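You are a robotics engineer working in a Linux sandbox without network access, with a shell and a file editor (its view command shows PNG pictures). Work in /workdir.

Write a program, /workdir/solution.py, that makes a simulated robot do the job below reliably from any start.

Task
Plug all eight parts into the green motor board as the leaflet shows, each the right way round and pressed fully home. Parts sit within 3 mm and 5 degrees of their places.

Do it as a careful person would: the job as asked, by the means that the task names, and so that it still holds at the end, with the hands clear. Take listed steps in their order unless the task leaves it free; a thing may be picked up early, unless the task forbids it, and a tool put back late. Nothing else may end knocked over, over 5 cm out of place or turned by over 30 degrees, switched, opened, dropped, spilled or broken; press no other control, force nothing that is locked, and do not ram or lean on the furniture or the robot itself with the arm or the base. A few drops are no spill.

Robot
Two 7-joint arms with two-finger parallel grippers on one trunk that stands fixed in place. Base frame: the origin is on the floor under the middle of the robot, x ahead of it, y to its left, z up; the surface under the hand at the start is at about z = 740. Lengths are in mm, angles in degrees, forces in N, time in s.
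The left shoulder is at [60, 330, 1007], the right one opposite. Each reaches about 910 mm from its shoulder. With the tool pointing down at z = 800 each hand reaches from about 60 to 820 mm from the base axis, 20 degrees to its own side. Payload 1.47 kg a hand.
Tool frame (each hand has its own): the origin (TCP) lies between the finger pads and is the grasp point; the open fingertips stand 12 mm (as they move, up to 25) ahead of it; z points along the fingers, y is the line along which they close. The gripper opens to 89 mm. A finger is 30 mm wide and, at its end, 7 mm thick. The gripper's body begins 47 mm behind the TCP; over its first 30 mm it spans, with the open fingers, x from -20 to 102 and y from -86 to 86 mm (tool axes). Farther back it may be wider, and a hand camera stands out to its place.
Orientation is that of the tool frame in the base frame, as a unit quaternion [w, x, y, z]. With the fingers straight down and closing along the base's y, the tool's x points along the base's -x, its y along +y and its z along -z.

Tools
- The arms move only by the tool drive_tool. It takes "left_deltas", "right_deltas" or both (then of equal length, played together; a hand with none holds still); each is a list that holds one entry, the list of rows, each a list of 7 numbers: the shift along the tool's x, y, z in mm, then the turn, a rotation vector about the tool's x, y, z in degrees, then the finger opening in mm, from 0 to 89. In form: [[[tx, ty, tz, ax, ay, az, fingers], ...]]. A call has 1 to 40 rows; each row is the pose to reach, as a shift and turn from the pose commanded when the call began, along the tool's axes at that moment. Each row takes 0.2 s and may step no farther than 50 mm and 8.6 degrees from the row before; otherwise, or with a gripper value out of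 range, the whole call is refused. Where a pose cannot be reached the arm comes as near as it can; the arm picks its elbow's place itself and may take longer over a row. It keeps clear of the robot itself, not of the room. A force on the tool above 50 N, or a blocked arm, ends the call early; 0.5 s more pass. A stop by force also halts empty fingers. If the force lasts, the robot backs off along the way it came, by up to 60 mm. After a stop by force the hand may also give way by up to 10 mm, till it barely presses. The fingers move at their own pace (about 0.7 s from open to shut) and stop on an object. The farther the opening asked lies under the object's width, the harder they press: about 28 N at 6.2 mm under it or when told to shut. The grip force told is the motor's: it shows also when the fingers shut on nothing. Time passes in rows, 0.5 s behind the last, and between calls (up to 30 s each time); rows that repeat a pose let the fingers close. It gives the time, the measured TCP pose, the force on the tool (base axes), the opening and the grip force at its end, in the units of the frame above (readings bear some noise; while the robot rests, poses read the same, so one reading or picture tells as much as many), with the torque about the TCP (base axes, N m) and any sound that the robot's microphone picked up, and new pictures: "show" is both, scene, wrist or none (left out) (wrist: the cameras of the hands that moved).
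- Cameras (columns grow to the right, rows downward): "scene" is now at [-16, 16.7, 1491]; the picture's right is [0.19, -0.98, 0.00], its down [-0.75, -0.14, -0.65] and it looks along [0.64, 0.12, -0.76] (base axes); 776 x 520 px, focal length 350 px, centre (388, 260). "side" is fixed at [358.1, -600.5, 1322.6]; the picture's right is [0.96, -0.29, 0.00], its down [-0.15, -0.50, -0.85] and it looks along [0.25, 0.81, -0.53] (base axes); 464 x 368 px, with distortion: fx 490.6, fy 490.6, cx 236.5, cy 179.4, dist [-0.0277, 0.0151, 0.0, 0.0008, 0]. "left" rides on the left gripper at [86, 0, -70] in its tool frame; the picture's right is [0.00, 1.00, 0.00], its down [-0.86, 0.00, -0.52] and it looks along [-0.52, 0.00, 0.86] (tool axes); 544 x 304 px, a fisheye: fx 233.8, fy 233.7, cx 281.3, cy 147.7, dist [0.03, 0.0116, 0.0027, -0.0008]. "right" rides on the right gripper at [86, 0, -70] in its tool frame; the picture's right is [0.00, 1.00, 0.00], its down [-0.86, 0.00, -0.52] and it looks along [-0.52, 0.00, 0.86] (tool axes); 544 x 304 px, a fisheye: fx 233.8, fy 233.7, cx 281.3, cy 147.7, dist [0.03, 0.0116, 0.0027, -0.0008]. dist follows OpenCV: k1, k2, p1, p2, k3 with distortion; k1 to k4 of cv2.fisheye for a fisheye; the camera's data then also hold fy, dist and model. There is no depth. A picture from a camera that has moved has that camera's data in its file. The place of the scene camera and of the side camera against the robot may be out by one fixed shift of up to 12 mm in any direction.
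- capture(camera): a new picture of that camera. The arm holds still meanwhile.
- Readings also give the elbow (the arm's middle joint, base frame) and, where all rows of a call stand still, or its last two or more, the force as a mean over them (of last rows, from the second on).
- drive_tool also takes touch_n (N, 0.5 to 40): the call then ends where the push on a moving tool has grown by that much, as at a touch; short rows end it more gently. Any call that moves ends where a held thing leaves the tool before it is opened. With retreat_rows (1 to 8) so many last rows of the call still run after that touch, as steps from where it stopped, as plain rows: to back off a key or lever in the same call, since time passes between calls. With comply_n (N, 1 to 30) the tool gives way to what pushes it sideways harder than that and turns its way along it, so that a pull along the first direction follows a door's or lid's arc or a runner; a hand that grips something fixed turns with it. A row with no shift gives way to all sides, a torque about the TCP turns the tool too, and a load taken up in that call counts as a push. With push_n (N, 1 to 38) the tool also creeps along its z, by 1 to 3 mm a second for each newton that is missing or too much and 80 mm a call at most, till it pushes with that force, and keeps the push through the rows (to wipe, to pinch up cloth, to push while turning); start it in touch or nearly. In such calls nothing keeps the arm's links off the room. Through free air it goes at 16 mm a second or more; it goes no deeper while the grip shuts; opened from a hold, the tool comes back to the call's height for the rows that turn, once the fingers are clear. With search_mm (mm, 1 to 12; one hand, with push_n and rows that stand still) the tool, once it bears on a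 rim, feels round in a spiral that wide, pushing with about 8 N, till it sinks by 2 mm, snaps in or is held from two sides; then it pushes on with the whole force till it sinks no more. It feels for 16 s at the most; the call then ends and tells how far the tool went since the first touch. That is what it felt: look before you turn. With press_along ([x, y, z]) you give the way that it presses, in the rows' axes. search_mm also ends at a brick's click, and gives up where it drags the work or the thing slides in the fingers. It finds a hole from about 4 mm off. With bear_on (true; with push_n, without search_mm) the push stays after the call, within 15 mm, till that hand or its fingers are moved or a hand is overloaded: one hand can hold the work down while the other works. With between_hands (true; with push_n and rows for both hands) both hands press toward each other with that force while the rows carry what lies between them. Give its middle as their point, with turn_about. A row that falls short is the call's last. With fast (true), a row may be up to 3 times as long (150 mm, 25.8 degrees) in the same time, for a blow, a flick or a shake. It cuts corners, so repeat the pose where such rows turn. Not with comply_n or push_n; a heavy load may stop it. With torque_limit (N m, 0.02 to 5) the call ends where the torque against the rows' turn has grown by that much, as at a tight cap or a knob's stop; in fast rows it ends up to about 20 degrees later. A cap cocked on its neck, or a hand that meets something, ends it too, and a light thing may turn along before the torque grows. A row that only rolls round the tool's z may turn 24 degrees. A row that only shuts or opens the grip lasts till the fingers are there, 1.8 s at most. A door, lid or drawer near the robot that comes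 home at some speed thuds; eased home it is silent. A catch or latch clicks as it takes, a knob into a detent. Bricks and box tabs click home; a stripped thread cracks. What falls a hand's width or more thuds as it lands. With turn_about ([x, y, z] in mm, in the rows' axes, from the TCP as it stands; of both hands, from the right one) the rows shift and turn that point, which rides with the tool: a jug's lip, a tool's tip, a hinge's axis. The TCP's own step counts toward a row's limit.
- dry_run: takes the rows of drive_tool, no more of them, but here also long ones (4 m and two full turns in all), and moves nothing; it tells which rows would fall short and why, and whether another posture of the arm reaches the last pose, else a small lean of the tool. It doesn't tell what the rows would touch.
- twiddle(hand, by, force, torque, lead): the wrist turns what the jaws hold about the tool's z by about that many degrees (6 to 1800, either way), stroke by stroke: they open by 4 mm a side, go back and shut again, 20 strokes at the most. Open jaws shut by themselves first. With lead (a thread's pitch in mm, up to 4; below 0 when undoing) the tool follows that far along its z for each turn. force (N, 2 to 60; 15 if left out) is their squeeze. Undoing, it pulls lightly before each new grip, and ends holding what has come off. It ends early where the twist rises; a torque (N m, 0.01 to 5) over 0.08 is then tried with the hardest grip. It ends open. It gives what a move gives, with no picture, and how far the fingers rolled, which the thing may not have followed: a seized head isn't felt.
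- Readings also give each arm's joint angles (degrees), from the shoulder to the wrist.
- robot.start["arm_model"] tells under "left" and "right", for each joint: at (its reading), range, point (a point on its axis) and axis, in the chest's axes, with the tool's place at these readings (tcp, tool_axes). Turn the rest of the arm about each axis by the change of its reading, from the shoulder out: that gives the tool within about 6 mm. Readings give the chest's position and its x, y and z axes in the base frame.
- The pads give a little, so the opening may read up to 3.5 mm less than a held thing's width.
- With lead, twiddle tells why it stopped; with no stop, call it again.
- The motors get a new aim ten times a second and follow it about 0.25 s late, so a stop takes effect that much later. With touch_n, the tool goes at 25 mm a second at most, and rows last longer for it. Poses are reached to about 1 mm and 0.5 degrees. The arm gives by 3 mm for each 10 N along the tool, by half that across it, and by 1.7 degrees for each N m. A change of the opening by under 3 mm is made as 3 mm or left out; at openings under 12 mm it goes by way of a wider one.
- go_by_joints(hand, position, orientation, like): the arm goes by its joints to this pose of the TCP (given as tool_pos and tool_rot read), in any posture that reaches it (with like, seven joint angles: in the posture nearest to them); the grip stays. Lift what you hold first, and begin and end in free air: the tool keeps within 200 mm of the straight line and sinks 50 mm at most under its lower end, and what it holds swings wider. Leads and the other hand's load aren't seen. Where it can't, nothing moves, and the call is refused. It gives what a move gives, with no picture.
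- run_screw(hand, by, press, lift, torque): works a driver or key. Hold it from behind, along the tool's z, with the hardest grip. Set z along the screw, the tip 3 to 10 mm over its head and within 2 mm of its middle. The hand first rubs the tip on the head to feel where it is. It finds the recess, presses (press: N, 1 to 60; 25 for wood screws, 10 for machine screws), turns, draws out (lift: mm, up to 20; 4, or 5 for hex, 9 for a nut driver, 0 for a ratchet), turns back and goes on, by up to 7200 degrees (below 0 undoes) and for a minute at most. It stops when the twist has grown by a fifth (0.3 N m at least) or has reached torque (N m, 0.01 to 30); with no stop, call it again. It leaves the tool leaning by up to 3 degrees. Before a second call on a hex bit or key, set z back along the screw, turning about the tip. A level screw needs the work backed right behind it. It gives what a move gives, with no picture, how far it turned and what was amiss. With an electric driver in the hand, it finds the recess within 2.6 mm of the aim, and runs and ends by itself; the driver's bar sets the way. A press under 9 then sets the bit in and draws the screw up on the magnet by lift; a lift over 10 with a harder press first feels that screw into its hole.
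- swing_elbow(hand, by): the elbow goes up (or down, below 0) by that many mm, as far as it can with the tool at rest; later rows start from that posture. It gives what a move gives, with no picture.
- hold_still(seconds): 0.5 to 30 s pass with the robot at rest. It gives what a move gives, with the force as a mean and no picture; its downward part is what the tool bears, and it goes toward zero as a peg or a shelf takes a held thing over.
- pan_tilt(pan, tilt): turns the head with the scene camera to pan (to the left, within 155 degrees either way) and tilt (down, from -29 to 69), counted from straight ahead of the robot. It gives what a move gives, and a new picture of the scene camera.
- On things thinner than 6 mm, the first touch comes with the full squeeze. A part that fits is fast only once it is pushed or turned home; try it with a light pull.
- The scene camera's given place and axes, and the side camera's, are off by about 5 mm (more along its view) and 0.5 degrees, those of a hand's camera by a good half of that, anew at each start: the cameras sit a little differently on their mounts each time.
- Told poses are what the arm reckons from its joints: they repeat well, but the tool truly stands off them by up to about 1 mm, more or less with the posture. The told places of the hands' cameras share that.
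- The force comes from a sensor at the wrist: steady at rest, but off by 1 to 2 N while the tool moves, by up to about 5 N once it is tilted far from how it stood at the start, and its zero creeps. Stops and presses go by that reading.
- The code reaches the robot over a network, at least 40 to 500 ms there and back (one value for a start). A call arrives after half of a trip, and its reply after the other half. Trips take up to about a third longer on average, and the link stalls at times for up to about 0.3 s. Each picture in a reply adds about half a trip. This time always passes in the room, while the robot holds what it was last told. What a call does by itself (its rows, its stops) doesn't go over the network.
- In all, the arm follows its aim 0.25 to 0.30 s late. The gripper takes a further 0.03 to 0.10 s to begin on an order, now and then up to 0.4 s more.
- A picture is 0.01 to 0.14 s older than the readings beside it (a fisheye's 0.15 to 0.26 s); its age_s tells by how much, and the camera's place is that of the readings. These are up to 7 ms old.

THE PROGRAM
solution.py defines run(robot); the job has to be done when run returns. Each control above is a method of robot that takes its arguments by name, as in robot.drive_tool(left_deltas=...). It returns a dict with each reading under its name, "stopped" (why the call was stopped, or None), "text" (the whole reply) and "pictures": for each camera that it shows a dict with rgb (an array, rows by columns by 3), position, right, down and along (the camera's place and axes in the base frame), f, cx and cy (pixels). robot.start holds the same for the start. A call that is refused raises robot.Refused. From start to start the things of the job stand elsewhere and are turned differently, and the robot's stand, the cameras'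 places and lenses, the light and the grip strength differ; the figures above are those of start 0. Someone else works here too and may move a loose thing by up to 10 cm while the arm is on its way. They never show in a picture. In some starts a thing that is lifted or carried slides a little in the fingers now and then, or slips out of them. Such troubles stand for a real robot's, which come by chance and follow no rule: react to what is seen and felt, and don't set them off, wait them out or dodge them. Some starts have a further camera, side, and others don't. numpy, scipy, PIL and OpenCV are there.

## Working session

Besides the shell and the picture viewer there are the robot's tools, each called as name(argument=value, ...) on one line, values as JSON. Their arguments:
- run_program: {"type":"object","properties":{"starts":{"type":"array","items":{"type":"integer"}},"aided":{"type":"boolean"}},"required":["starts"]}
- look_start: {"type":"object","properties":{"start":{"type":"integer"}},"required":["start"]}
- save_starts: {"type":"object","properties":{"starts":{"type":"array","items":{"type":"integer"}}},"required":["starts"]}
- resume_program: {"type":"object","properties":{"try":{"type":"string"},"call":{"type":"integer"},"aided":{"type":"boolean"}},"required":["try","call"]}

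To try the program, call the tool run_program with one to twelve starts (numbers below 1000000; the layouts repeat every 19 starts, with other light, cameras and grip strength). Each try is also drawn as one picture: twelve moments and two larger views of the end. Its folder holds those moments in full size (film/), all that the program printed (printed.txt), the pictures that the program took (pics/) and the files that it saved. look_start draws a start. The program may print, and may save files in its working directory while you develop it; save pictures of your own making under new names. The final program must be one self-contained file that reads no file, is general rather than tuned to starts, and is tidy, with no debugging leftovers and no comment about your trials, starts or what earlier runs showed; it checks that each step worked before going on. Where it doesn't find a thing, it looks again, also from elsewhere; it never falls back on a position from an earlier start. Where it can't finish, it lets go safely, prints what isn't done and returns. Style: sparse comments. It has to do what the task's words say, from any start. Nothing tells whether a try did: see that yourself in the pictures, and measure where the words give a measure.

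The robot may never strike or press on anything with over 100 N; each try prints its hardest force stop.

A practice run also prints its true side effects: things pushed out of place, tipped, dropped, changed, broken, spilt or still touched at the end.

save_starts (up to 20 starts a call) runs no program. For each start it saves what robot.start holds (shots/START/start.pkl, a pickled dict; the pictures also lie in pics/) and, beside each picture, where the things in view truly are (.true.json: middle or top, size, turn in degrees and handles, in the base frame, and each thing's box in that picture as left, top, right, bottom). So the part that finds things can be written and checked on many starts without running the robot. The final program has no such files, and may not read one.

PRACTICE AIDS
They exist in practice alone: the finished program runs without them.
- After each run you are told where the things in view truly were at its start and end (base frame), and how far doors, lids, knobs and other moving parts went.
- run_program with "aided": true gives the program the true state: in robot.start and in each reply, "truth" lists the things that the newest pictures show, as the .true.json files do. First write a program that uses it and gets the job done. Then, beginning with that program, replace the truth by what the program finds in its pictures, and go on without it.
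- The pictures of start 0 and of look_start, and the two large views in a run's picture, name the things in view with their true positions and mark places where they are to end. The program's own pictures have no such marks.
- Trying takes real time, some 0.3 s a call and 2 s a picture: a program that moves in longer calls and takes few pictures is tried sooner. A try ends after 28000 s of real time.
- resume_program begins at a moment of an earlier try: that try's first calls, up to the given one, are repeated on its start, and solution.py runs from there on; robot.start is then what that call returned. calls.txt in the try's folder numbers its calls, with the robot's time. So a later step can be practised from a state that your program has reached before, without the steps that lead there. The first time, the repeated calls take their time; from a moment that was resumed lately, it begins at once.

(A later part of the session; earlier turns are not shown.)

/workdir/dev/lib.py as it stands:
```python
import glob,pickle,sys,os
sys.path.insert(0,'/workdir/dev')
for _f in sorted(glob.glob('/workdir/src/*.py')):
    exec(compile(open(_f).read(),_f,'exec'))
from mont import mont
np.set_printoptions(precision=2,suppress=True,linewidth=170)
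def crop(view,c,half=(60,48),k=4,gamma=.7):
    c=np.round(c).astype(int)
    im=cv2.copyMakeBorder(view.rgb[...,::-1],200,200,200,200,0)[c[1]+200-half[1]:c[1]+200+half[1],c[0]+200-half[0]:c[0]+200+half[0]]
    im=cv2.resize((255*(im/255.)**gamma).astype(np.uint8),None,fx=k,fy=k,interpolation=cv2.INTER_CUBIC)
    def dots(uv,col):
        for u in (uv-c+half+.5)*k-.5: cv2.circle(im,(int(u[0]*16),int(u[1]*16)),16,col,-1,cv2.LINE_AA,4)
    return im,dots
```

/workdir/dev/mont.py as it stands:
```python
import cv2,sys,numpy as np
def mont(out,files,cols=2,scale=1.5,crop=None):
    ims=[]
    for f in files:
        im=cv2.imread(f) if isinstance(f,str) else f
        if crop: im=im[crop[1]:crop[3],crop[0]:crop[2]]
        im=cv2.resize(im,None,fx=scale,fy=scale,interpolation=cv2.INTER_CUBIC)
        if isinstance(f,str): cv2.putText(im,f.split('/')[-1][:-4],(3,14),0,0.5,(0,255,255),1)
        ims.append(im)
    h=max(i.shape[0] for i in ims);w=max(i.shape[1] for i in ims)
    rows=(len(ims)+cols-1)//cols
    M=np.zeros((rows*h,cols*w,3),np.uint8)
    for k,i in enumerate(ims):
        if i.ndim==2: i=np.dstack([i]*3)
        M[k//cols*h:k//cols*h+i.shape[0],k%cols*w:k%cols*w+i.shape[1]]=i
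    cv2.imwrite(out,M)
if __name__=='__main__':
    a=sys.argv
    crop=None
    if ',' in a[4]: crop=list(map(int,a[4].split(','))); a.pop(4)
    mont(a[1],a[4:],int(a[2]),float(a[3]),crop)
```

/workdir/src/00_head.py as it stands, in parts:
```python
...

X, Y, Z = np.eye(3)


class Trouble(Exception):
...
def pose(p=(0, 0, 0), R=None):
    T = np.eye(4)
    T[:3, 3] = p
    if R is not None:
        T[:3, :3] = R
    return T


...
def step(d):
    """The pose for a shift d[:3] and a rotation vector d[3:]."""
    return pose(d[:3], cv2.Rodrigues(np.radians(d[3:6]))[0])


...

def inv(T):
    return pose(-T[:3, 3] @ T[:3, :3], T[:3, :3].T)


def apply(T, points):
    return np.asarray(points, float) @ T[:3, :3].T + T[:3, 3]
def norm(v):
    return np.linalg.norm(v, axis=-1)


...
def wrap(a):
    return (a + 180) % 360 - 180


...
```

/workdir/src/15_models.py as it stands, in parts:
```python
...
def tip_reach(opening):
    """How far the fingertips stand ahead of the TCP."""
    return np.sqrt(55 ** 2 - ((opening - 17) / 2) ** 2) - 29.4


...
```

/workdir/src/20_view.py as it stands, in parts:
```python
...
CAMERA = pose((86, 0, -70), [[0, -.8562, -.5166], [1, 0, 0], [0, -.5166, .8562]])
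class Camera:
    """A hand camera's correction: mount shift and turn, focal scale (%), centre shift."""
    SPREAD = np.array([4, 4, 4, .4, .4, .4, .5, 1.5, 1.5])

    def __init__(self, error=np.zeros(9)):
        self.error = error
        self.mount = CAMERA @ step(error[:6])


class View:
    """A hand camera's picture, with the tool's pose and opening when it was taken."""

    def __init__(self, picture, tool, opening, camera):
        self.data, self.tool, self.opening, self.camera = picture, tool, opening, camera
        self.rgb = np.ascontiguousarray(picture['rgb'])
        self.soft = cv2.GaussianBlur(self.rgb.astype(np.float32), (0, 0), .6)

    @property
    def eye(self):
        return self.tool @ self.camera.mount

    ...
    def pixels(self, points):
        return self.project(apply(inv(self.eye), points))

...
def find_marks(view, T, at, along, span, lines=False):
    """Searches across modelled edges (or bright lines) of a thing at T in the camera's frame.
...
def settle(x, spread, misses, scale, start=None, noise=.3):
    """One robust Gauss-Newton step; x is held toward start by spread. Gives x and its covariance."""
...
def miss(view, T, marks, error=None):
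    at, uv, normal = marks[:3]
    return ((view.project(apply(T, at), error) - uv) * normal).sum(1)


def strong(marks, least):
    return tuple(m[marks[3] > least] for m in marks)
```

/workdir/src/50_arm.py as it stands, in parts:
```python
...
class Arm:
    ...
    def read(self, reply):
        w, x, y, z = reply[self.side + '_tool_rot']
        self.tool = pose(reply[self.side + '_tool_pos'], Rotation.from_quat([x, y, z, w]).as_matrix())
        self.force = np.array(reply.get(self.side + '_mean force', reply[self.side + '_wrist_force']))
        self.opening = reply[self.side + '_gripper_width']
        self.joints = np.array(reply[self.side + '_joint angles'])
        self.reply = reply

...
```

```bash
cd /workdir; export OMP_NUM_THREADS=1 OPENBLAS_NUM_THREADS=1; cat > src/32_calibrate.py <<'E'


def finger_edges(opening):
    t, w, rows = tip_reach(opening), opening / 2, []
    for k in (-1, 1):
        rows += [(15.85, k * (w + 6.95), t - s, *Z) for s in np.arange(3, 14, 1.5)]
        rows += [(15.85, k * (w + s), t - 2.54, *Y) for s in (3.4, 4, 4.6, 5.2)]
        rows += [(s, k * (w + .2), t - 1.22, *X) for s in range(-12, 11, 3)]
        rows += [(-14.43, k * (w + .2), t - s, *Z) for s in range(5, 30, 3)]
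    return np.hsplit(np.array(rows), 2)


def calibrate(camera, views):
    """Finds where the camera sits from the fingers' outlines; gives the share of them that fits."""
    def misses(x):
        return np.concatenate([miss(v, inv(CAMERA @ step(x[:6])), m, x) for v, m in zip(views, good)])

    camera.correct(Camera.USUAL)
    for span in (12, 8, 5, 3, 2, 1.5):
        found = [find_marks(v, inv(camera.mount), *finger_edges(v.opening), span) for v in views]
        good = [strong(m, 15) for m in found]
        camera.correct(settle(camera.error, Camera.SPREAD, misses, span / 2, Camera.USUAL)[0])
    return (np.abs(misses(camera.error)) < .8).sum() / sum(len(m[0]) for m in found)
E
python3 - <<'E'
s=open('src/20_view.py').read()
a=s.index("    SPREAD ="); b=s.index("class View")
s=s[:a]+'''    USUAL = np.array([0, 0, 0, 0, -.1, 0, .2, -.7, -.2])
    SPREAD = np.array([4, 4, 4, .1, .1, .15, .05, .2, .2])

    def __init__(self, error=USUAL):
        self.correct(error)

    def correct(self, error):
        self.error, self.mount = error, CAMERA @ step(error[:6])


'''+s[b:]
open('src/20_view.py','w').write(s)
E
cat >> dev/lib.py <<'E'
def load12(s):
    log=pickle.load(open(f'/workdir/runs/012_start{s}/log.pkl','rb')); out=[]; cams={}
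    for side in ('left','right'):
        cams[side]=Camera()
        sup=calibrate(cams[side],[View(e[2],e[3],e[4],cams[side]) for e in log if e[0]==side and e[1]=='fingers'])
        cams[side].sup=sup
    for e in log:
        v=View(e[2],e[3],e[4],cams[e[0]]); v.tag,v.side,v.truth=e[1],e[0],e[5]; out.append(v)
    return out,cams
E
cat > dev/t.py <<'E'
exec(open('dev/lib.py').read())
ims=[]
for s in (0,7,8,13,15,16,6,14):
    V,cams=load12(s)
    print(s,[(c.error[:6],round(c.sup,2)) for c in cams.values()])
    T=[v for v in V if v.tag=='tray']
    ims+=[T[k].rgb[...,::-1] for k in (0,1,4)]
mont('v/a.png',ims[:12],3,1.15); mont('v/b.png',ims[12:],3,1.15)
E
python3 dev/t.py
```

```text
0 [(array([ 2.3 , -0.73,  2.05,  0.02, -0.13,  0.19]), np.float64(1.0)), (array([-0.19,  1.16,  0.56, -0.01, -0.16,  0.09]), np.float64(1.0))]
7 [(array([-0.52,  3.19,  1.5 ,  0.1 , -0.06,  0.15]), np.float64(1.0)), (array([-2.57,  1.8 , -1.66, -0.09, -0.09, -0.  ]), np.float64(1.0))]
8 [(array([-1.28, -3.93,  2.39,  0.04, -0.07,  0.21]), np.float64(1.0)), (array([ 1.17, -1.74, -4.86, -0.04, -0.03,  0.17]), np.float64(1.0))]
13 [(array([-1.2 , -1.15, -3.8 ,  0.03, -0.22, -0.3 ]), np.float64(1.0)), (array([-2.07, -1.76, -2.8 ,  0.01, -0.18, -0.05]), np.float64(1.0))]
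15 [(array([-1.21, -2.03,  1.13,  0.08, -0.09,  0.08]), np.float64(0.99)), (array([-0.3 , -3.72,  1.26, -0.07, -0.11, -0.2 ]), np.float64(1.0))]
16 [(array([-1.32, -0.3 , -1.68, -0.04, -0.17,  0.12]), np.float64(1.0)), (array([-0.9 ,  0.79,  1.59,  0.01, -0.1 , -0.03]), np.float64(1.0))]
6 [(array([ 0.35, -3.34, -0.81,  0.03, -0.15,  0.03]), np.float64(1.0)), (array([ 1.22,  2.91, -2.23,  0.04, -0.24, -0.02]), np.float64(1.0))]
14 [(array([ 3.21,  0.28, -2.14,  0.  , -0.03,  0.09]), np.float64(1.0)), (array([ 0.83, -0.78,  8.77, -0.02, -0.11,  0.09]), np.float64(1.0))]
```

View /workdir/v/a.png

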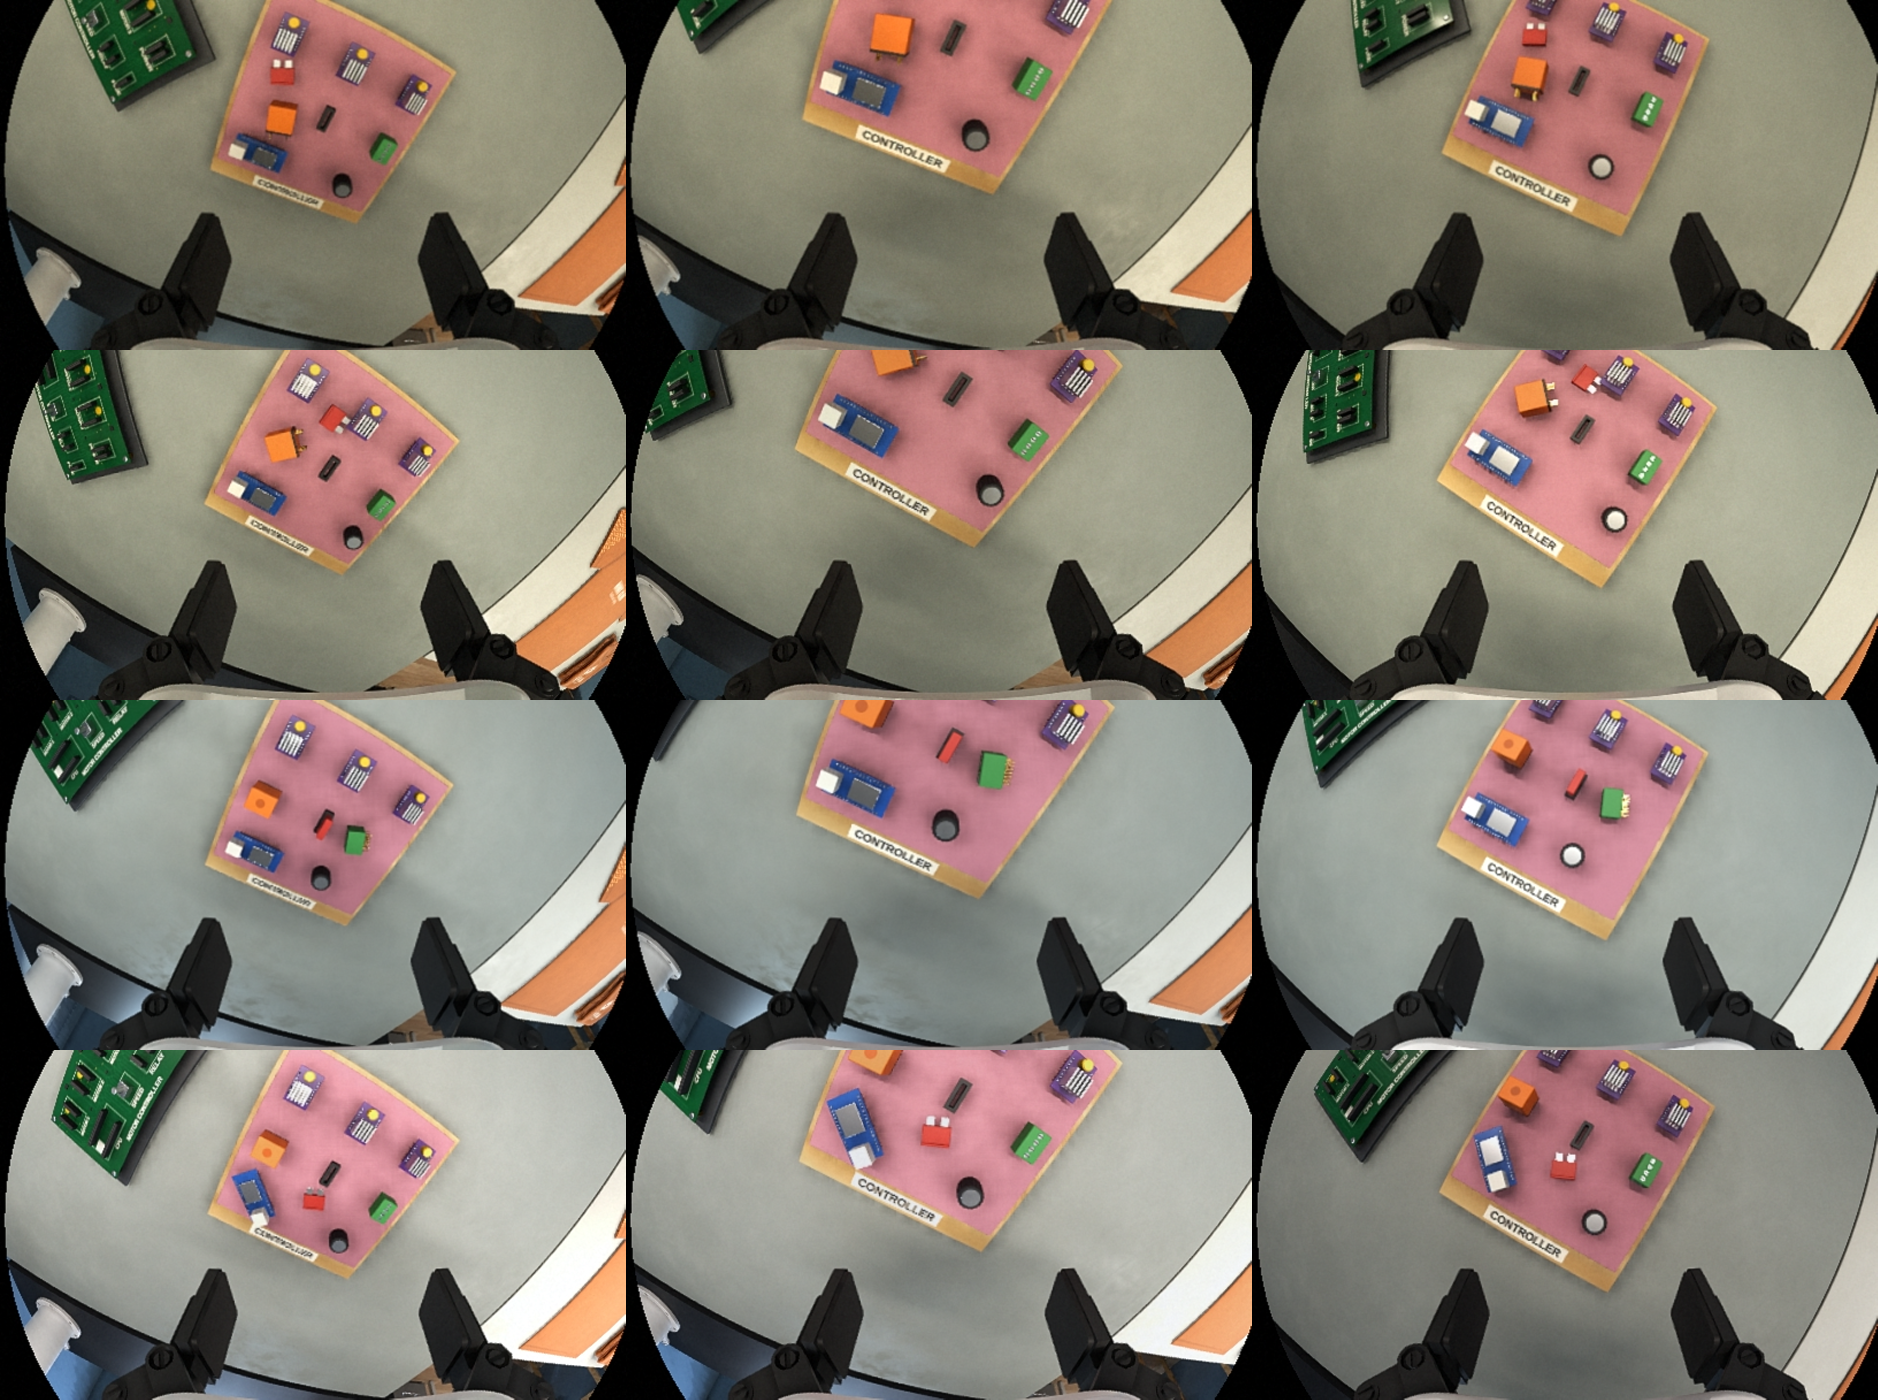

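View /workdir/v/b.png

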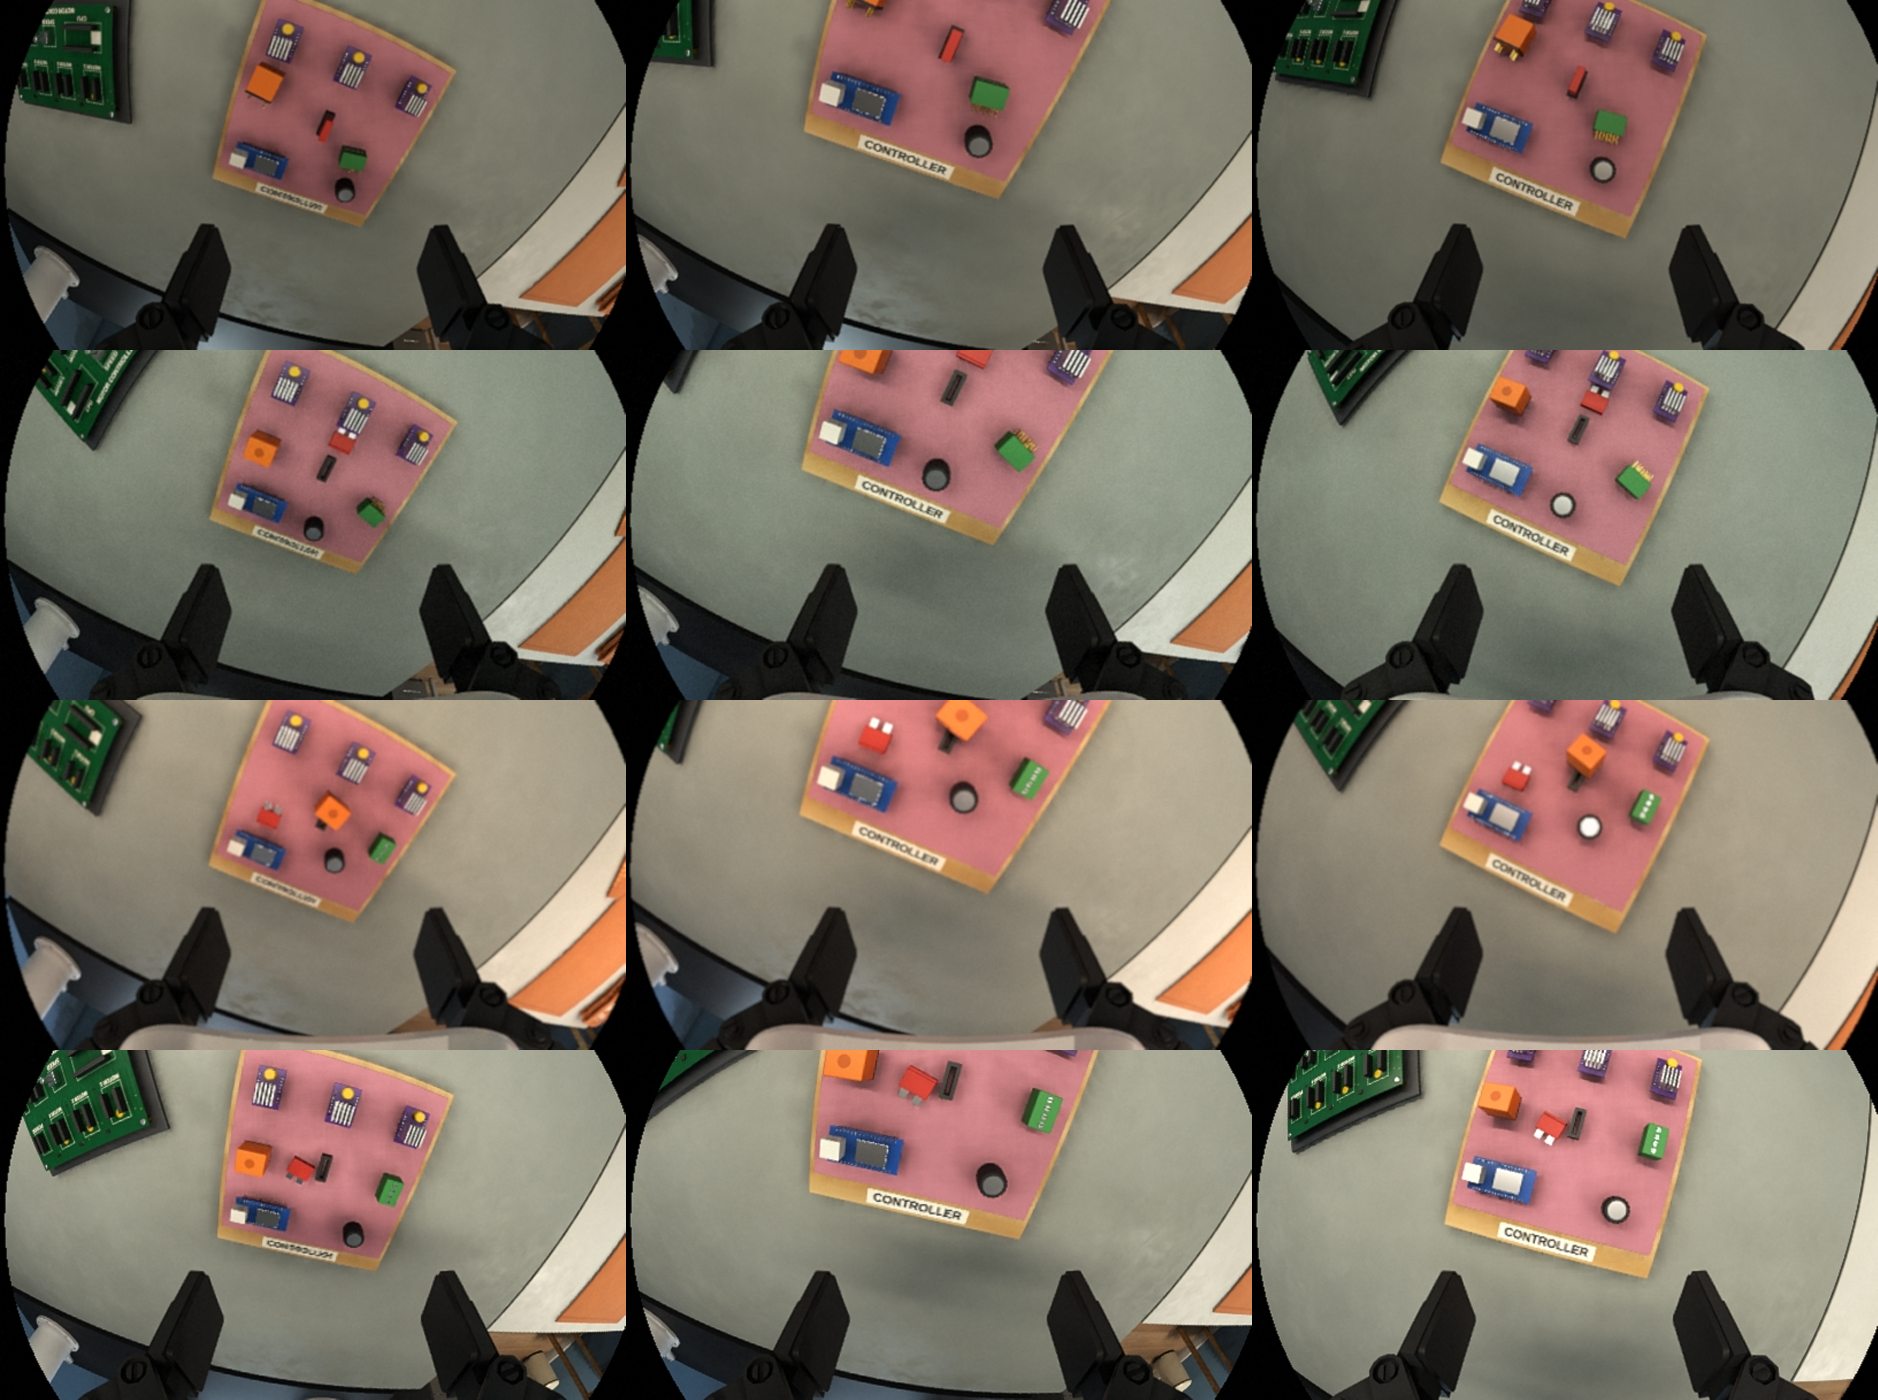

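```bash
cd /workdir; export OMP_NUM_THREADS=1 OPENBLAS_NUM_THREADS=1; python3 - <<'E'
s=open('src/00_head.py').read()
s=s.replace('''def inv(T):
    return pose(-T[:3, 3] @ T[:3, :3], T[:3, :3].T)


''','').replace("X, Y, Z = np.eye(3)\n","X, Y, Z = np.eye(3)\ninv = np.linalg.inv\n")
open('src/00_head.py','w').write(s)
E
cat > dev/t.py <<'E'
exec(open('dev/lib.py').read())
ims=[]
for s,name in ((0,'fuse'),(14,'fuse'),(16,'fuse'),(0,'relay'),(15,'relay'),(8,'terminal plug'),(15,'terminal plug')):
    V,cams=load12(s)
    for v in [v for v in V if v.tag=='tray'][:6]:
        t=[t for t in v.truth if t['name']==name]
        if not t: ims.append(np.zeros((9,9,3),np.uint8)); continue
        ims.append(crop(v,v.pixels(t[0]['centre']),(30,22),5,.8)[0])
mont('v/a.png',ims,6,1)
E
python3 dev/t.py
```

```text
(no output)
```

View /workdir/v/a.png

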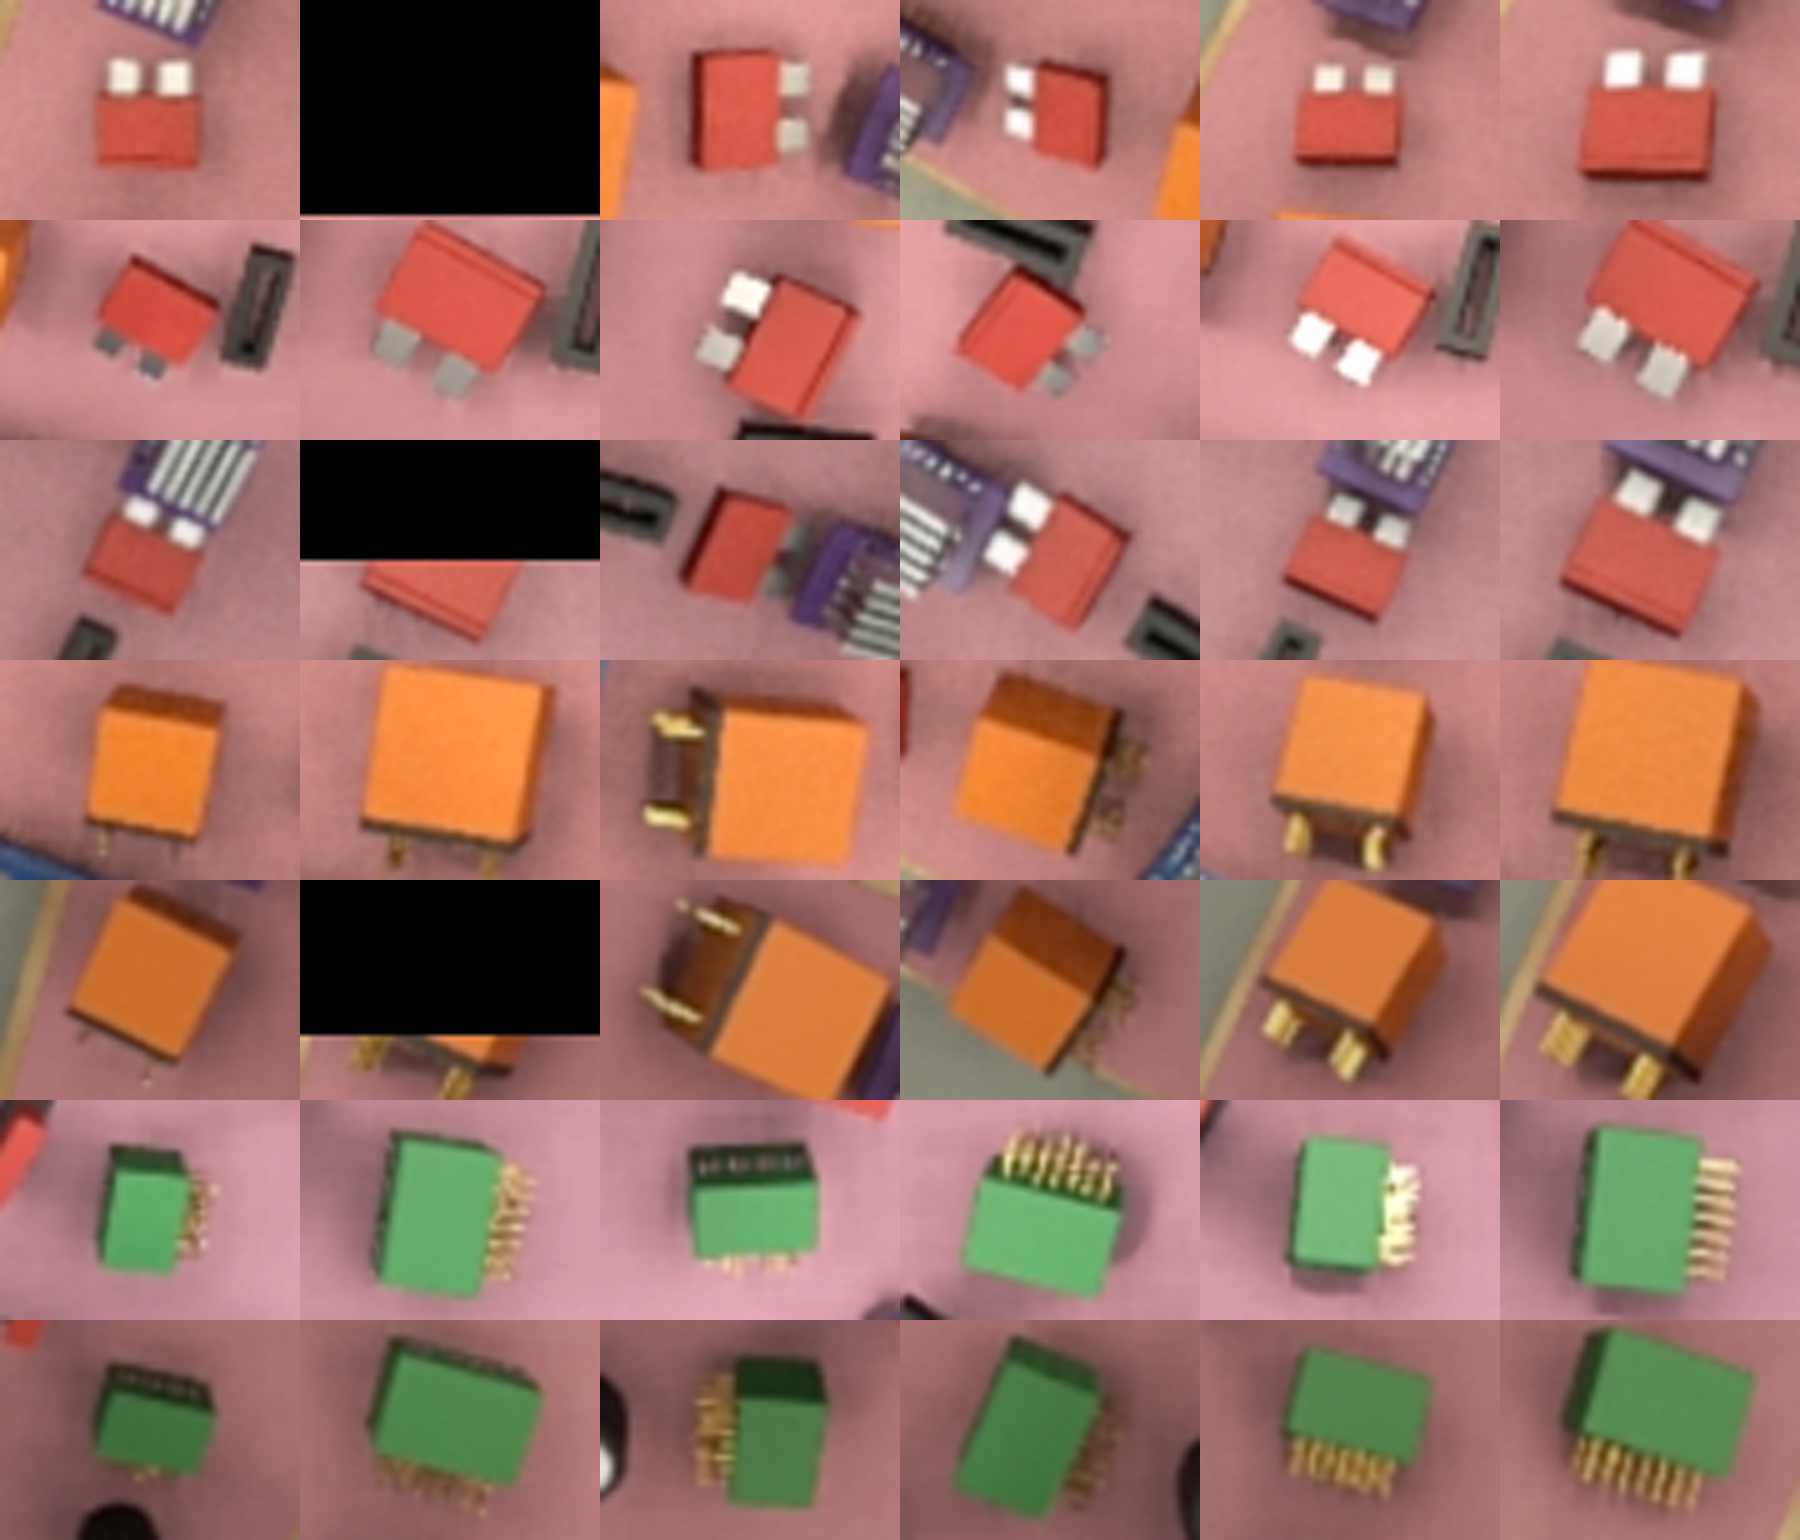

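```bash
cd /workdir; export OMP_NUM_THREADS=1 OPENBLAS_NUM_THREADS=1; cat > dev/t.py <<'E'
exec(open('dev/lib.py').read())
# hue/sat/value of blobs around the true centres, normalised by the table's colour
import collections
rng={'fuse':(-20,14,.45),'relay':(12,40,.55),'terminal plug':(85,165,.25),'processor module':(190,240,.3),'motor driver':(245,320,.25)}
acc=collections.defaultdict(list)
for s in (0,7,8,13,15,16,6,14):
    V,cams=load12(s)
    wh={}
    for side in cams:
        f=[v for v in V if v.side==side and v.tag=='fingers'][0]
        wh[side]=np.median(f.rgb[60:200,200:360].reshape(-1,3),0)
    print(s,wh)
    for v in V:
        if v.tag not in('tray','board','yaw'): continue
        w=wh[v.side]/wh[v.side].mean()
        hsv=cv2.cvtColor((v.soft/w/255).astype(np.float32),cv2.COLOR_RGB2HSV)
        tab=np.median(hsv[...,2][hsv[...,1]<.12])
        hsv[...,2]/=tab
        yy,xx=np.mgrid[:304,:544]
        for t in v.truth:
            c=v.pixels(t['centre']); r=norm(np.dstack([xx,yy])-c)
            h,sa=hsv[...,0],hsv[...,1]
            if t['name'] in rng and v.tag=='tray':
                a,b,smin=rng[t['name']]
                m=(r<20)&((h-a)%360<b-a)&(sa>smin); m=cv2.erode(m.astype(np.uint8),np.ones((3,3)))>0
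                acc[t['name'],s].append(hsv[m])
            if t['name']=='module board' and v.tag=='tray':
                m=(r<90)&((h+40)%360<50)&(sa>.15); m=cv2.erode(m.astype(np.uint8),np.ones((5,5)))>0
                acc['pink',s].append(hsv[m])
                m=(r<150)&((h-28)%360<25)&(sa>.25); m=cv2.erode(m.astype(np.uint8),np.ones((3,3)))>0
                acc['wood',s].append(hsv[m])
            if t['name']=='speed knob' and v.tag=='tray':
                m=(r<15)&(hsv[...,2]<.45); m=cv2.erode(m.astype(np.uint8),np.ones((2,2)))>0
                acc['black',s].append(hsv[m])
            if t['name']=='motor board' and v.tag!='tray':
                m=(r<120)&((h-90)%360<90)&(sa>.25); m=cv2.erode(m.astype(np.uint8),np.ones((3,3)))>0
                acc['pcb',s].append(hsv[m])
for name in list(rng)+['pink','wood','pcb','black']:
    print(name)
    for s in (0,8,13,15,16,6):
        a=np.concatenate(acc[name,s]); 
        if name in('fuse','pink'): a[:,0]=wrap(a[:,0])
        q=np.percentile(a,[3,50,97],axis=0); print('  ',s,q[:,0].round(),q[:,1],q[:,2])
E
python3 dev/t.py
```

```text
0 {'left': array([123., 120., 101.]), 'right': array([133., 132., 110.])}
7 {'left': array([165., 175., 154.]), 'right': array([146., 147., 127.])}
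8 {'left': array([147., 149., 139.]), 'right': array([139., 148., 142.])}
13 {'left': array([203., 201., 187.]), 'right': array([182., 184., 175.])}
15 {'left': array([105., 108.,  97.]), 'right': array([114., 114., 100.])}
16 {'left': array([129.5, 134. , 118. ]), 'right': array([112., 119., 105.])}
6 {'left': array([117., 120., 108.]), 'right': array([139., 132., 115.])}
14 {'left': array([124., 123., 109.]), 'right': array([156., 157., 139.])}
fuse
   0 [-2.  2.  3.] [0.58 0.67 0.76] [0.72 1.46 1.69]
   8 [-2.  2.  2.] [0.58 0.65 0.8 ] [0.58 1.35 1.6 ]
   13 [-2.  2.  3.] [0.58 0.66 0.74] [1.06 1.37 1.55]
   15 [-2.  2.  3.] [0.58 0.68 0.84] [0.51 1.39 1.61]
   16 [-2.  2.  3.] [0.59 0.66 0.74] [0.83 1.44 1.65]
   6 [-2.  3.  3.] [0.56 0.67 0.74] [0.97 1.4  1.58]
relay
   0 [18. 21. 23.] [0.67 0.76 0.9 ] [0.96 1.78 1.95]
   8 [15. 22. 24.] [0.67 0.73 0.87] [0.9  1.6  1.84]
   13 [15. 21. 29.] [0.56 0.73 0.87] [0.91 1.41 1.86]
   15 [16. 21. 22.] [0.64 0.77 0.91] [0.76 1.81 1.97]
   16 [14. 20. 22.] [0.71 0.76 0.89] [0.88 1.75 2.11]
   6 [17. 22. 27.] [0.65 0.72 0.84] [0.94 1.62 1.78]
terminal plug
   0 [108. 124. 127.] [0.37 0.44 0.52] [0.42 1.04 1.17]
   8 [116. 123. 126.] [0.37 0.43 0.51] [0.68 1.   1.12]
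   13 [108. 123. 129.] [0.37 0.43 0.5 ] [0.43 1.04 1.12]
   15 [115. 124. 126.] [0.4  0.45 0.52] [0.45 0.99 1.04]
   16 [114. 125. 127.] [0.41 0.47 0.53] [0.45 1.02 1.11]
   6 [107. 121. 127.] [0.36 0.42 0.51] [0.37 1.01 1.1 ]
processor module
   0 [222. 224. 229.] [0.41 0.61 0.77] [0.65 0.89 1.24]
   8 [221. 223. 230.] [0.4  0.63 0.76] [0.65 0.84 1.17]
   13 [221. 223. 229.] [0.39 0.61 0.74] [0.72 0.9  1.16]
   15 [221. 224. 228.] [0.4  0.64 0.8 ] [0.62 0.83 1.15]
   16 [221. 224. 229.] [0.42 0.62 0.79] [0.66 0.87 1.25]
   6 [222. 224. 229.] [0.4  0.59 0.76] [0.65 0.83 1.13]
motor driver
   0 [269. 276. 307.] [0.28 0.38 0.56] [0.57 0.76 1.08]
   8 [271. 278. 306.] [0.28 0.38 0.56] [0.56 0.74 0.99]
   13 [272. 278. 310.] [0.28 0.38 0.56] [0.57 0.76 1.01]
   15 [270. 278. 308.] [0.29 0.38 0.58] [0.54 0.7  0.96]
   16 [270. 277. 307.] [0.28 0.4  0.58] [0.57 0.75 1.05]
   6 [271. 281. 307.] [0.27 0.37 0.52] [0.57 0.72 1.  ]
pink
   0 [-17. -16. -11.] [0.37 0.38 0.41] [0.94 1.38 1.58]
   8 [-16. -14. -11.] [0.36 0.38 0.42] [0.84 1.29 1.53]
   13 [-17. -15. -10.] [0.32 0.36 0.42] [0.92 1.33 1.49]
   15 [-15. -14.  -9.] [0.39 0.4  0.43] [0.89 1.36 1.54]
   16 [-17. -15. -10.] [0.37 0.39 0.43] [0.9  1.38 1.62]
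   6 [-16. -13.  -7.] [0.37 0.39 0.43] [0.91 1.3  1.53]
wood
   0 [29. 31. 43.] [0.35 0.49 0.71] [1.14 1.41 1.79]
   8 [29. 31. 43.] [0.36 0.48 0.67] [1.07 1.36 1.64]
   13 [29. 32. 37.] [0.32 0.47 0.6 ] [1.09 1.36 1.55]
   15 [29. 30. 42.] [0.36 0.5  0.73] [1.14 1.4  1.8 ]
   16 [29. 31. 42.] [0.37 0.5  0.71] [1.1  1.41 1.82]
   6 [29. 31. 43.] [0.35 0.48 0.66] [1.09 1.33 1.69]
pcb
   0 [124. 137. 143.] [0.32 0.67 0.85] [0.16 0.42 0.63]
   8 [128. 139. 146.] [0.3  0.54 0.75] [0.24 0.57 0.79]
   13 [128. 139. 145.] [0.3  0.55 0.79] [0.25 0.54 0.79]
   15 [125. 139. 146.] [0.31 0.67 0.87] [0.18 0.45 0.68]
   16 [127. 139. 145.] [0.31 0.62 0.86] [0.18 0.52 0.78]
   6 [125. 140. 149.] [0.31 0.63 0.88] [0.22 0.5  0.73]
black
   0 [  3. 345. 357.] [0.05 0.26 0.49] [0.12 0.24 0.41]
   8 [280. 336. 350.] [0.06 0.24 0.46] [0.14 0.25 0.42]
   13 [269. 341. 351.] [0.05 0.25 0.46] [0.14 0.25 0.41]
   15 [ 12. 346. 357.] [0.06 0.28 0.53] [0.1  0.22 0.4 ]
   16 [  6. 344. 358.] [0.05 0.27 0.51] [0.12 0.24 0.41]
   6 [  6. 348. 358.] [0.07 0.26 0.5 ] [0.16 0.27 0.42]
```

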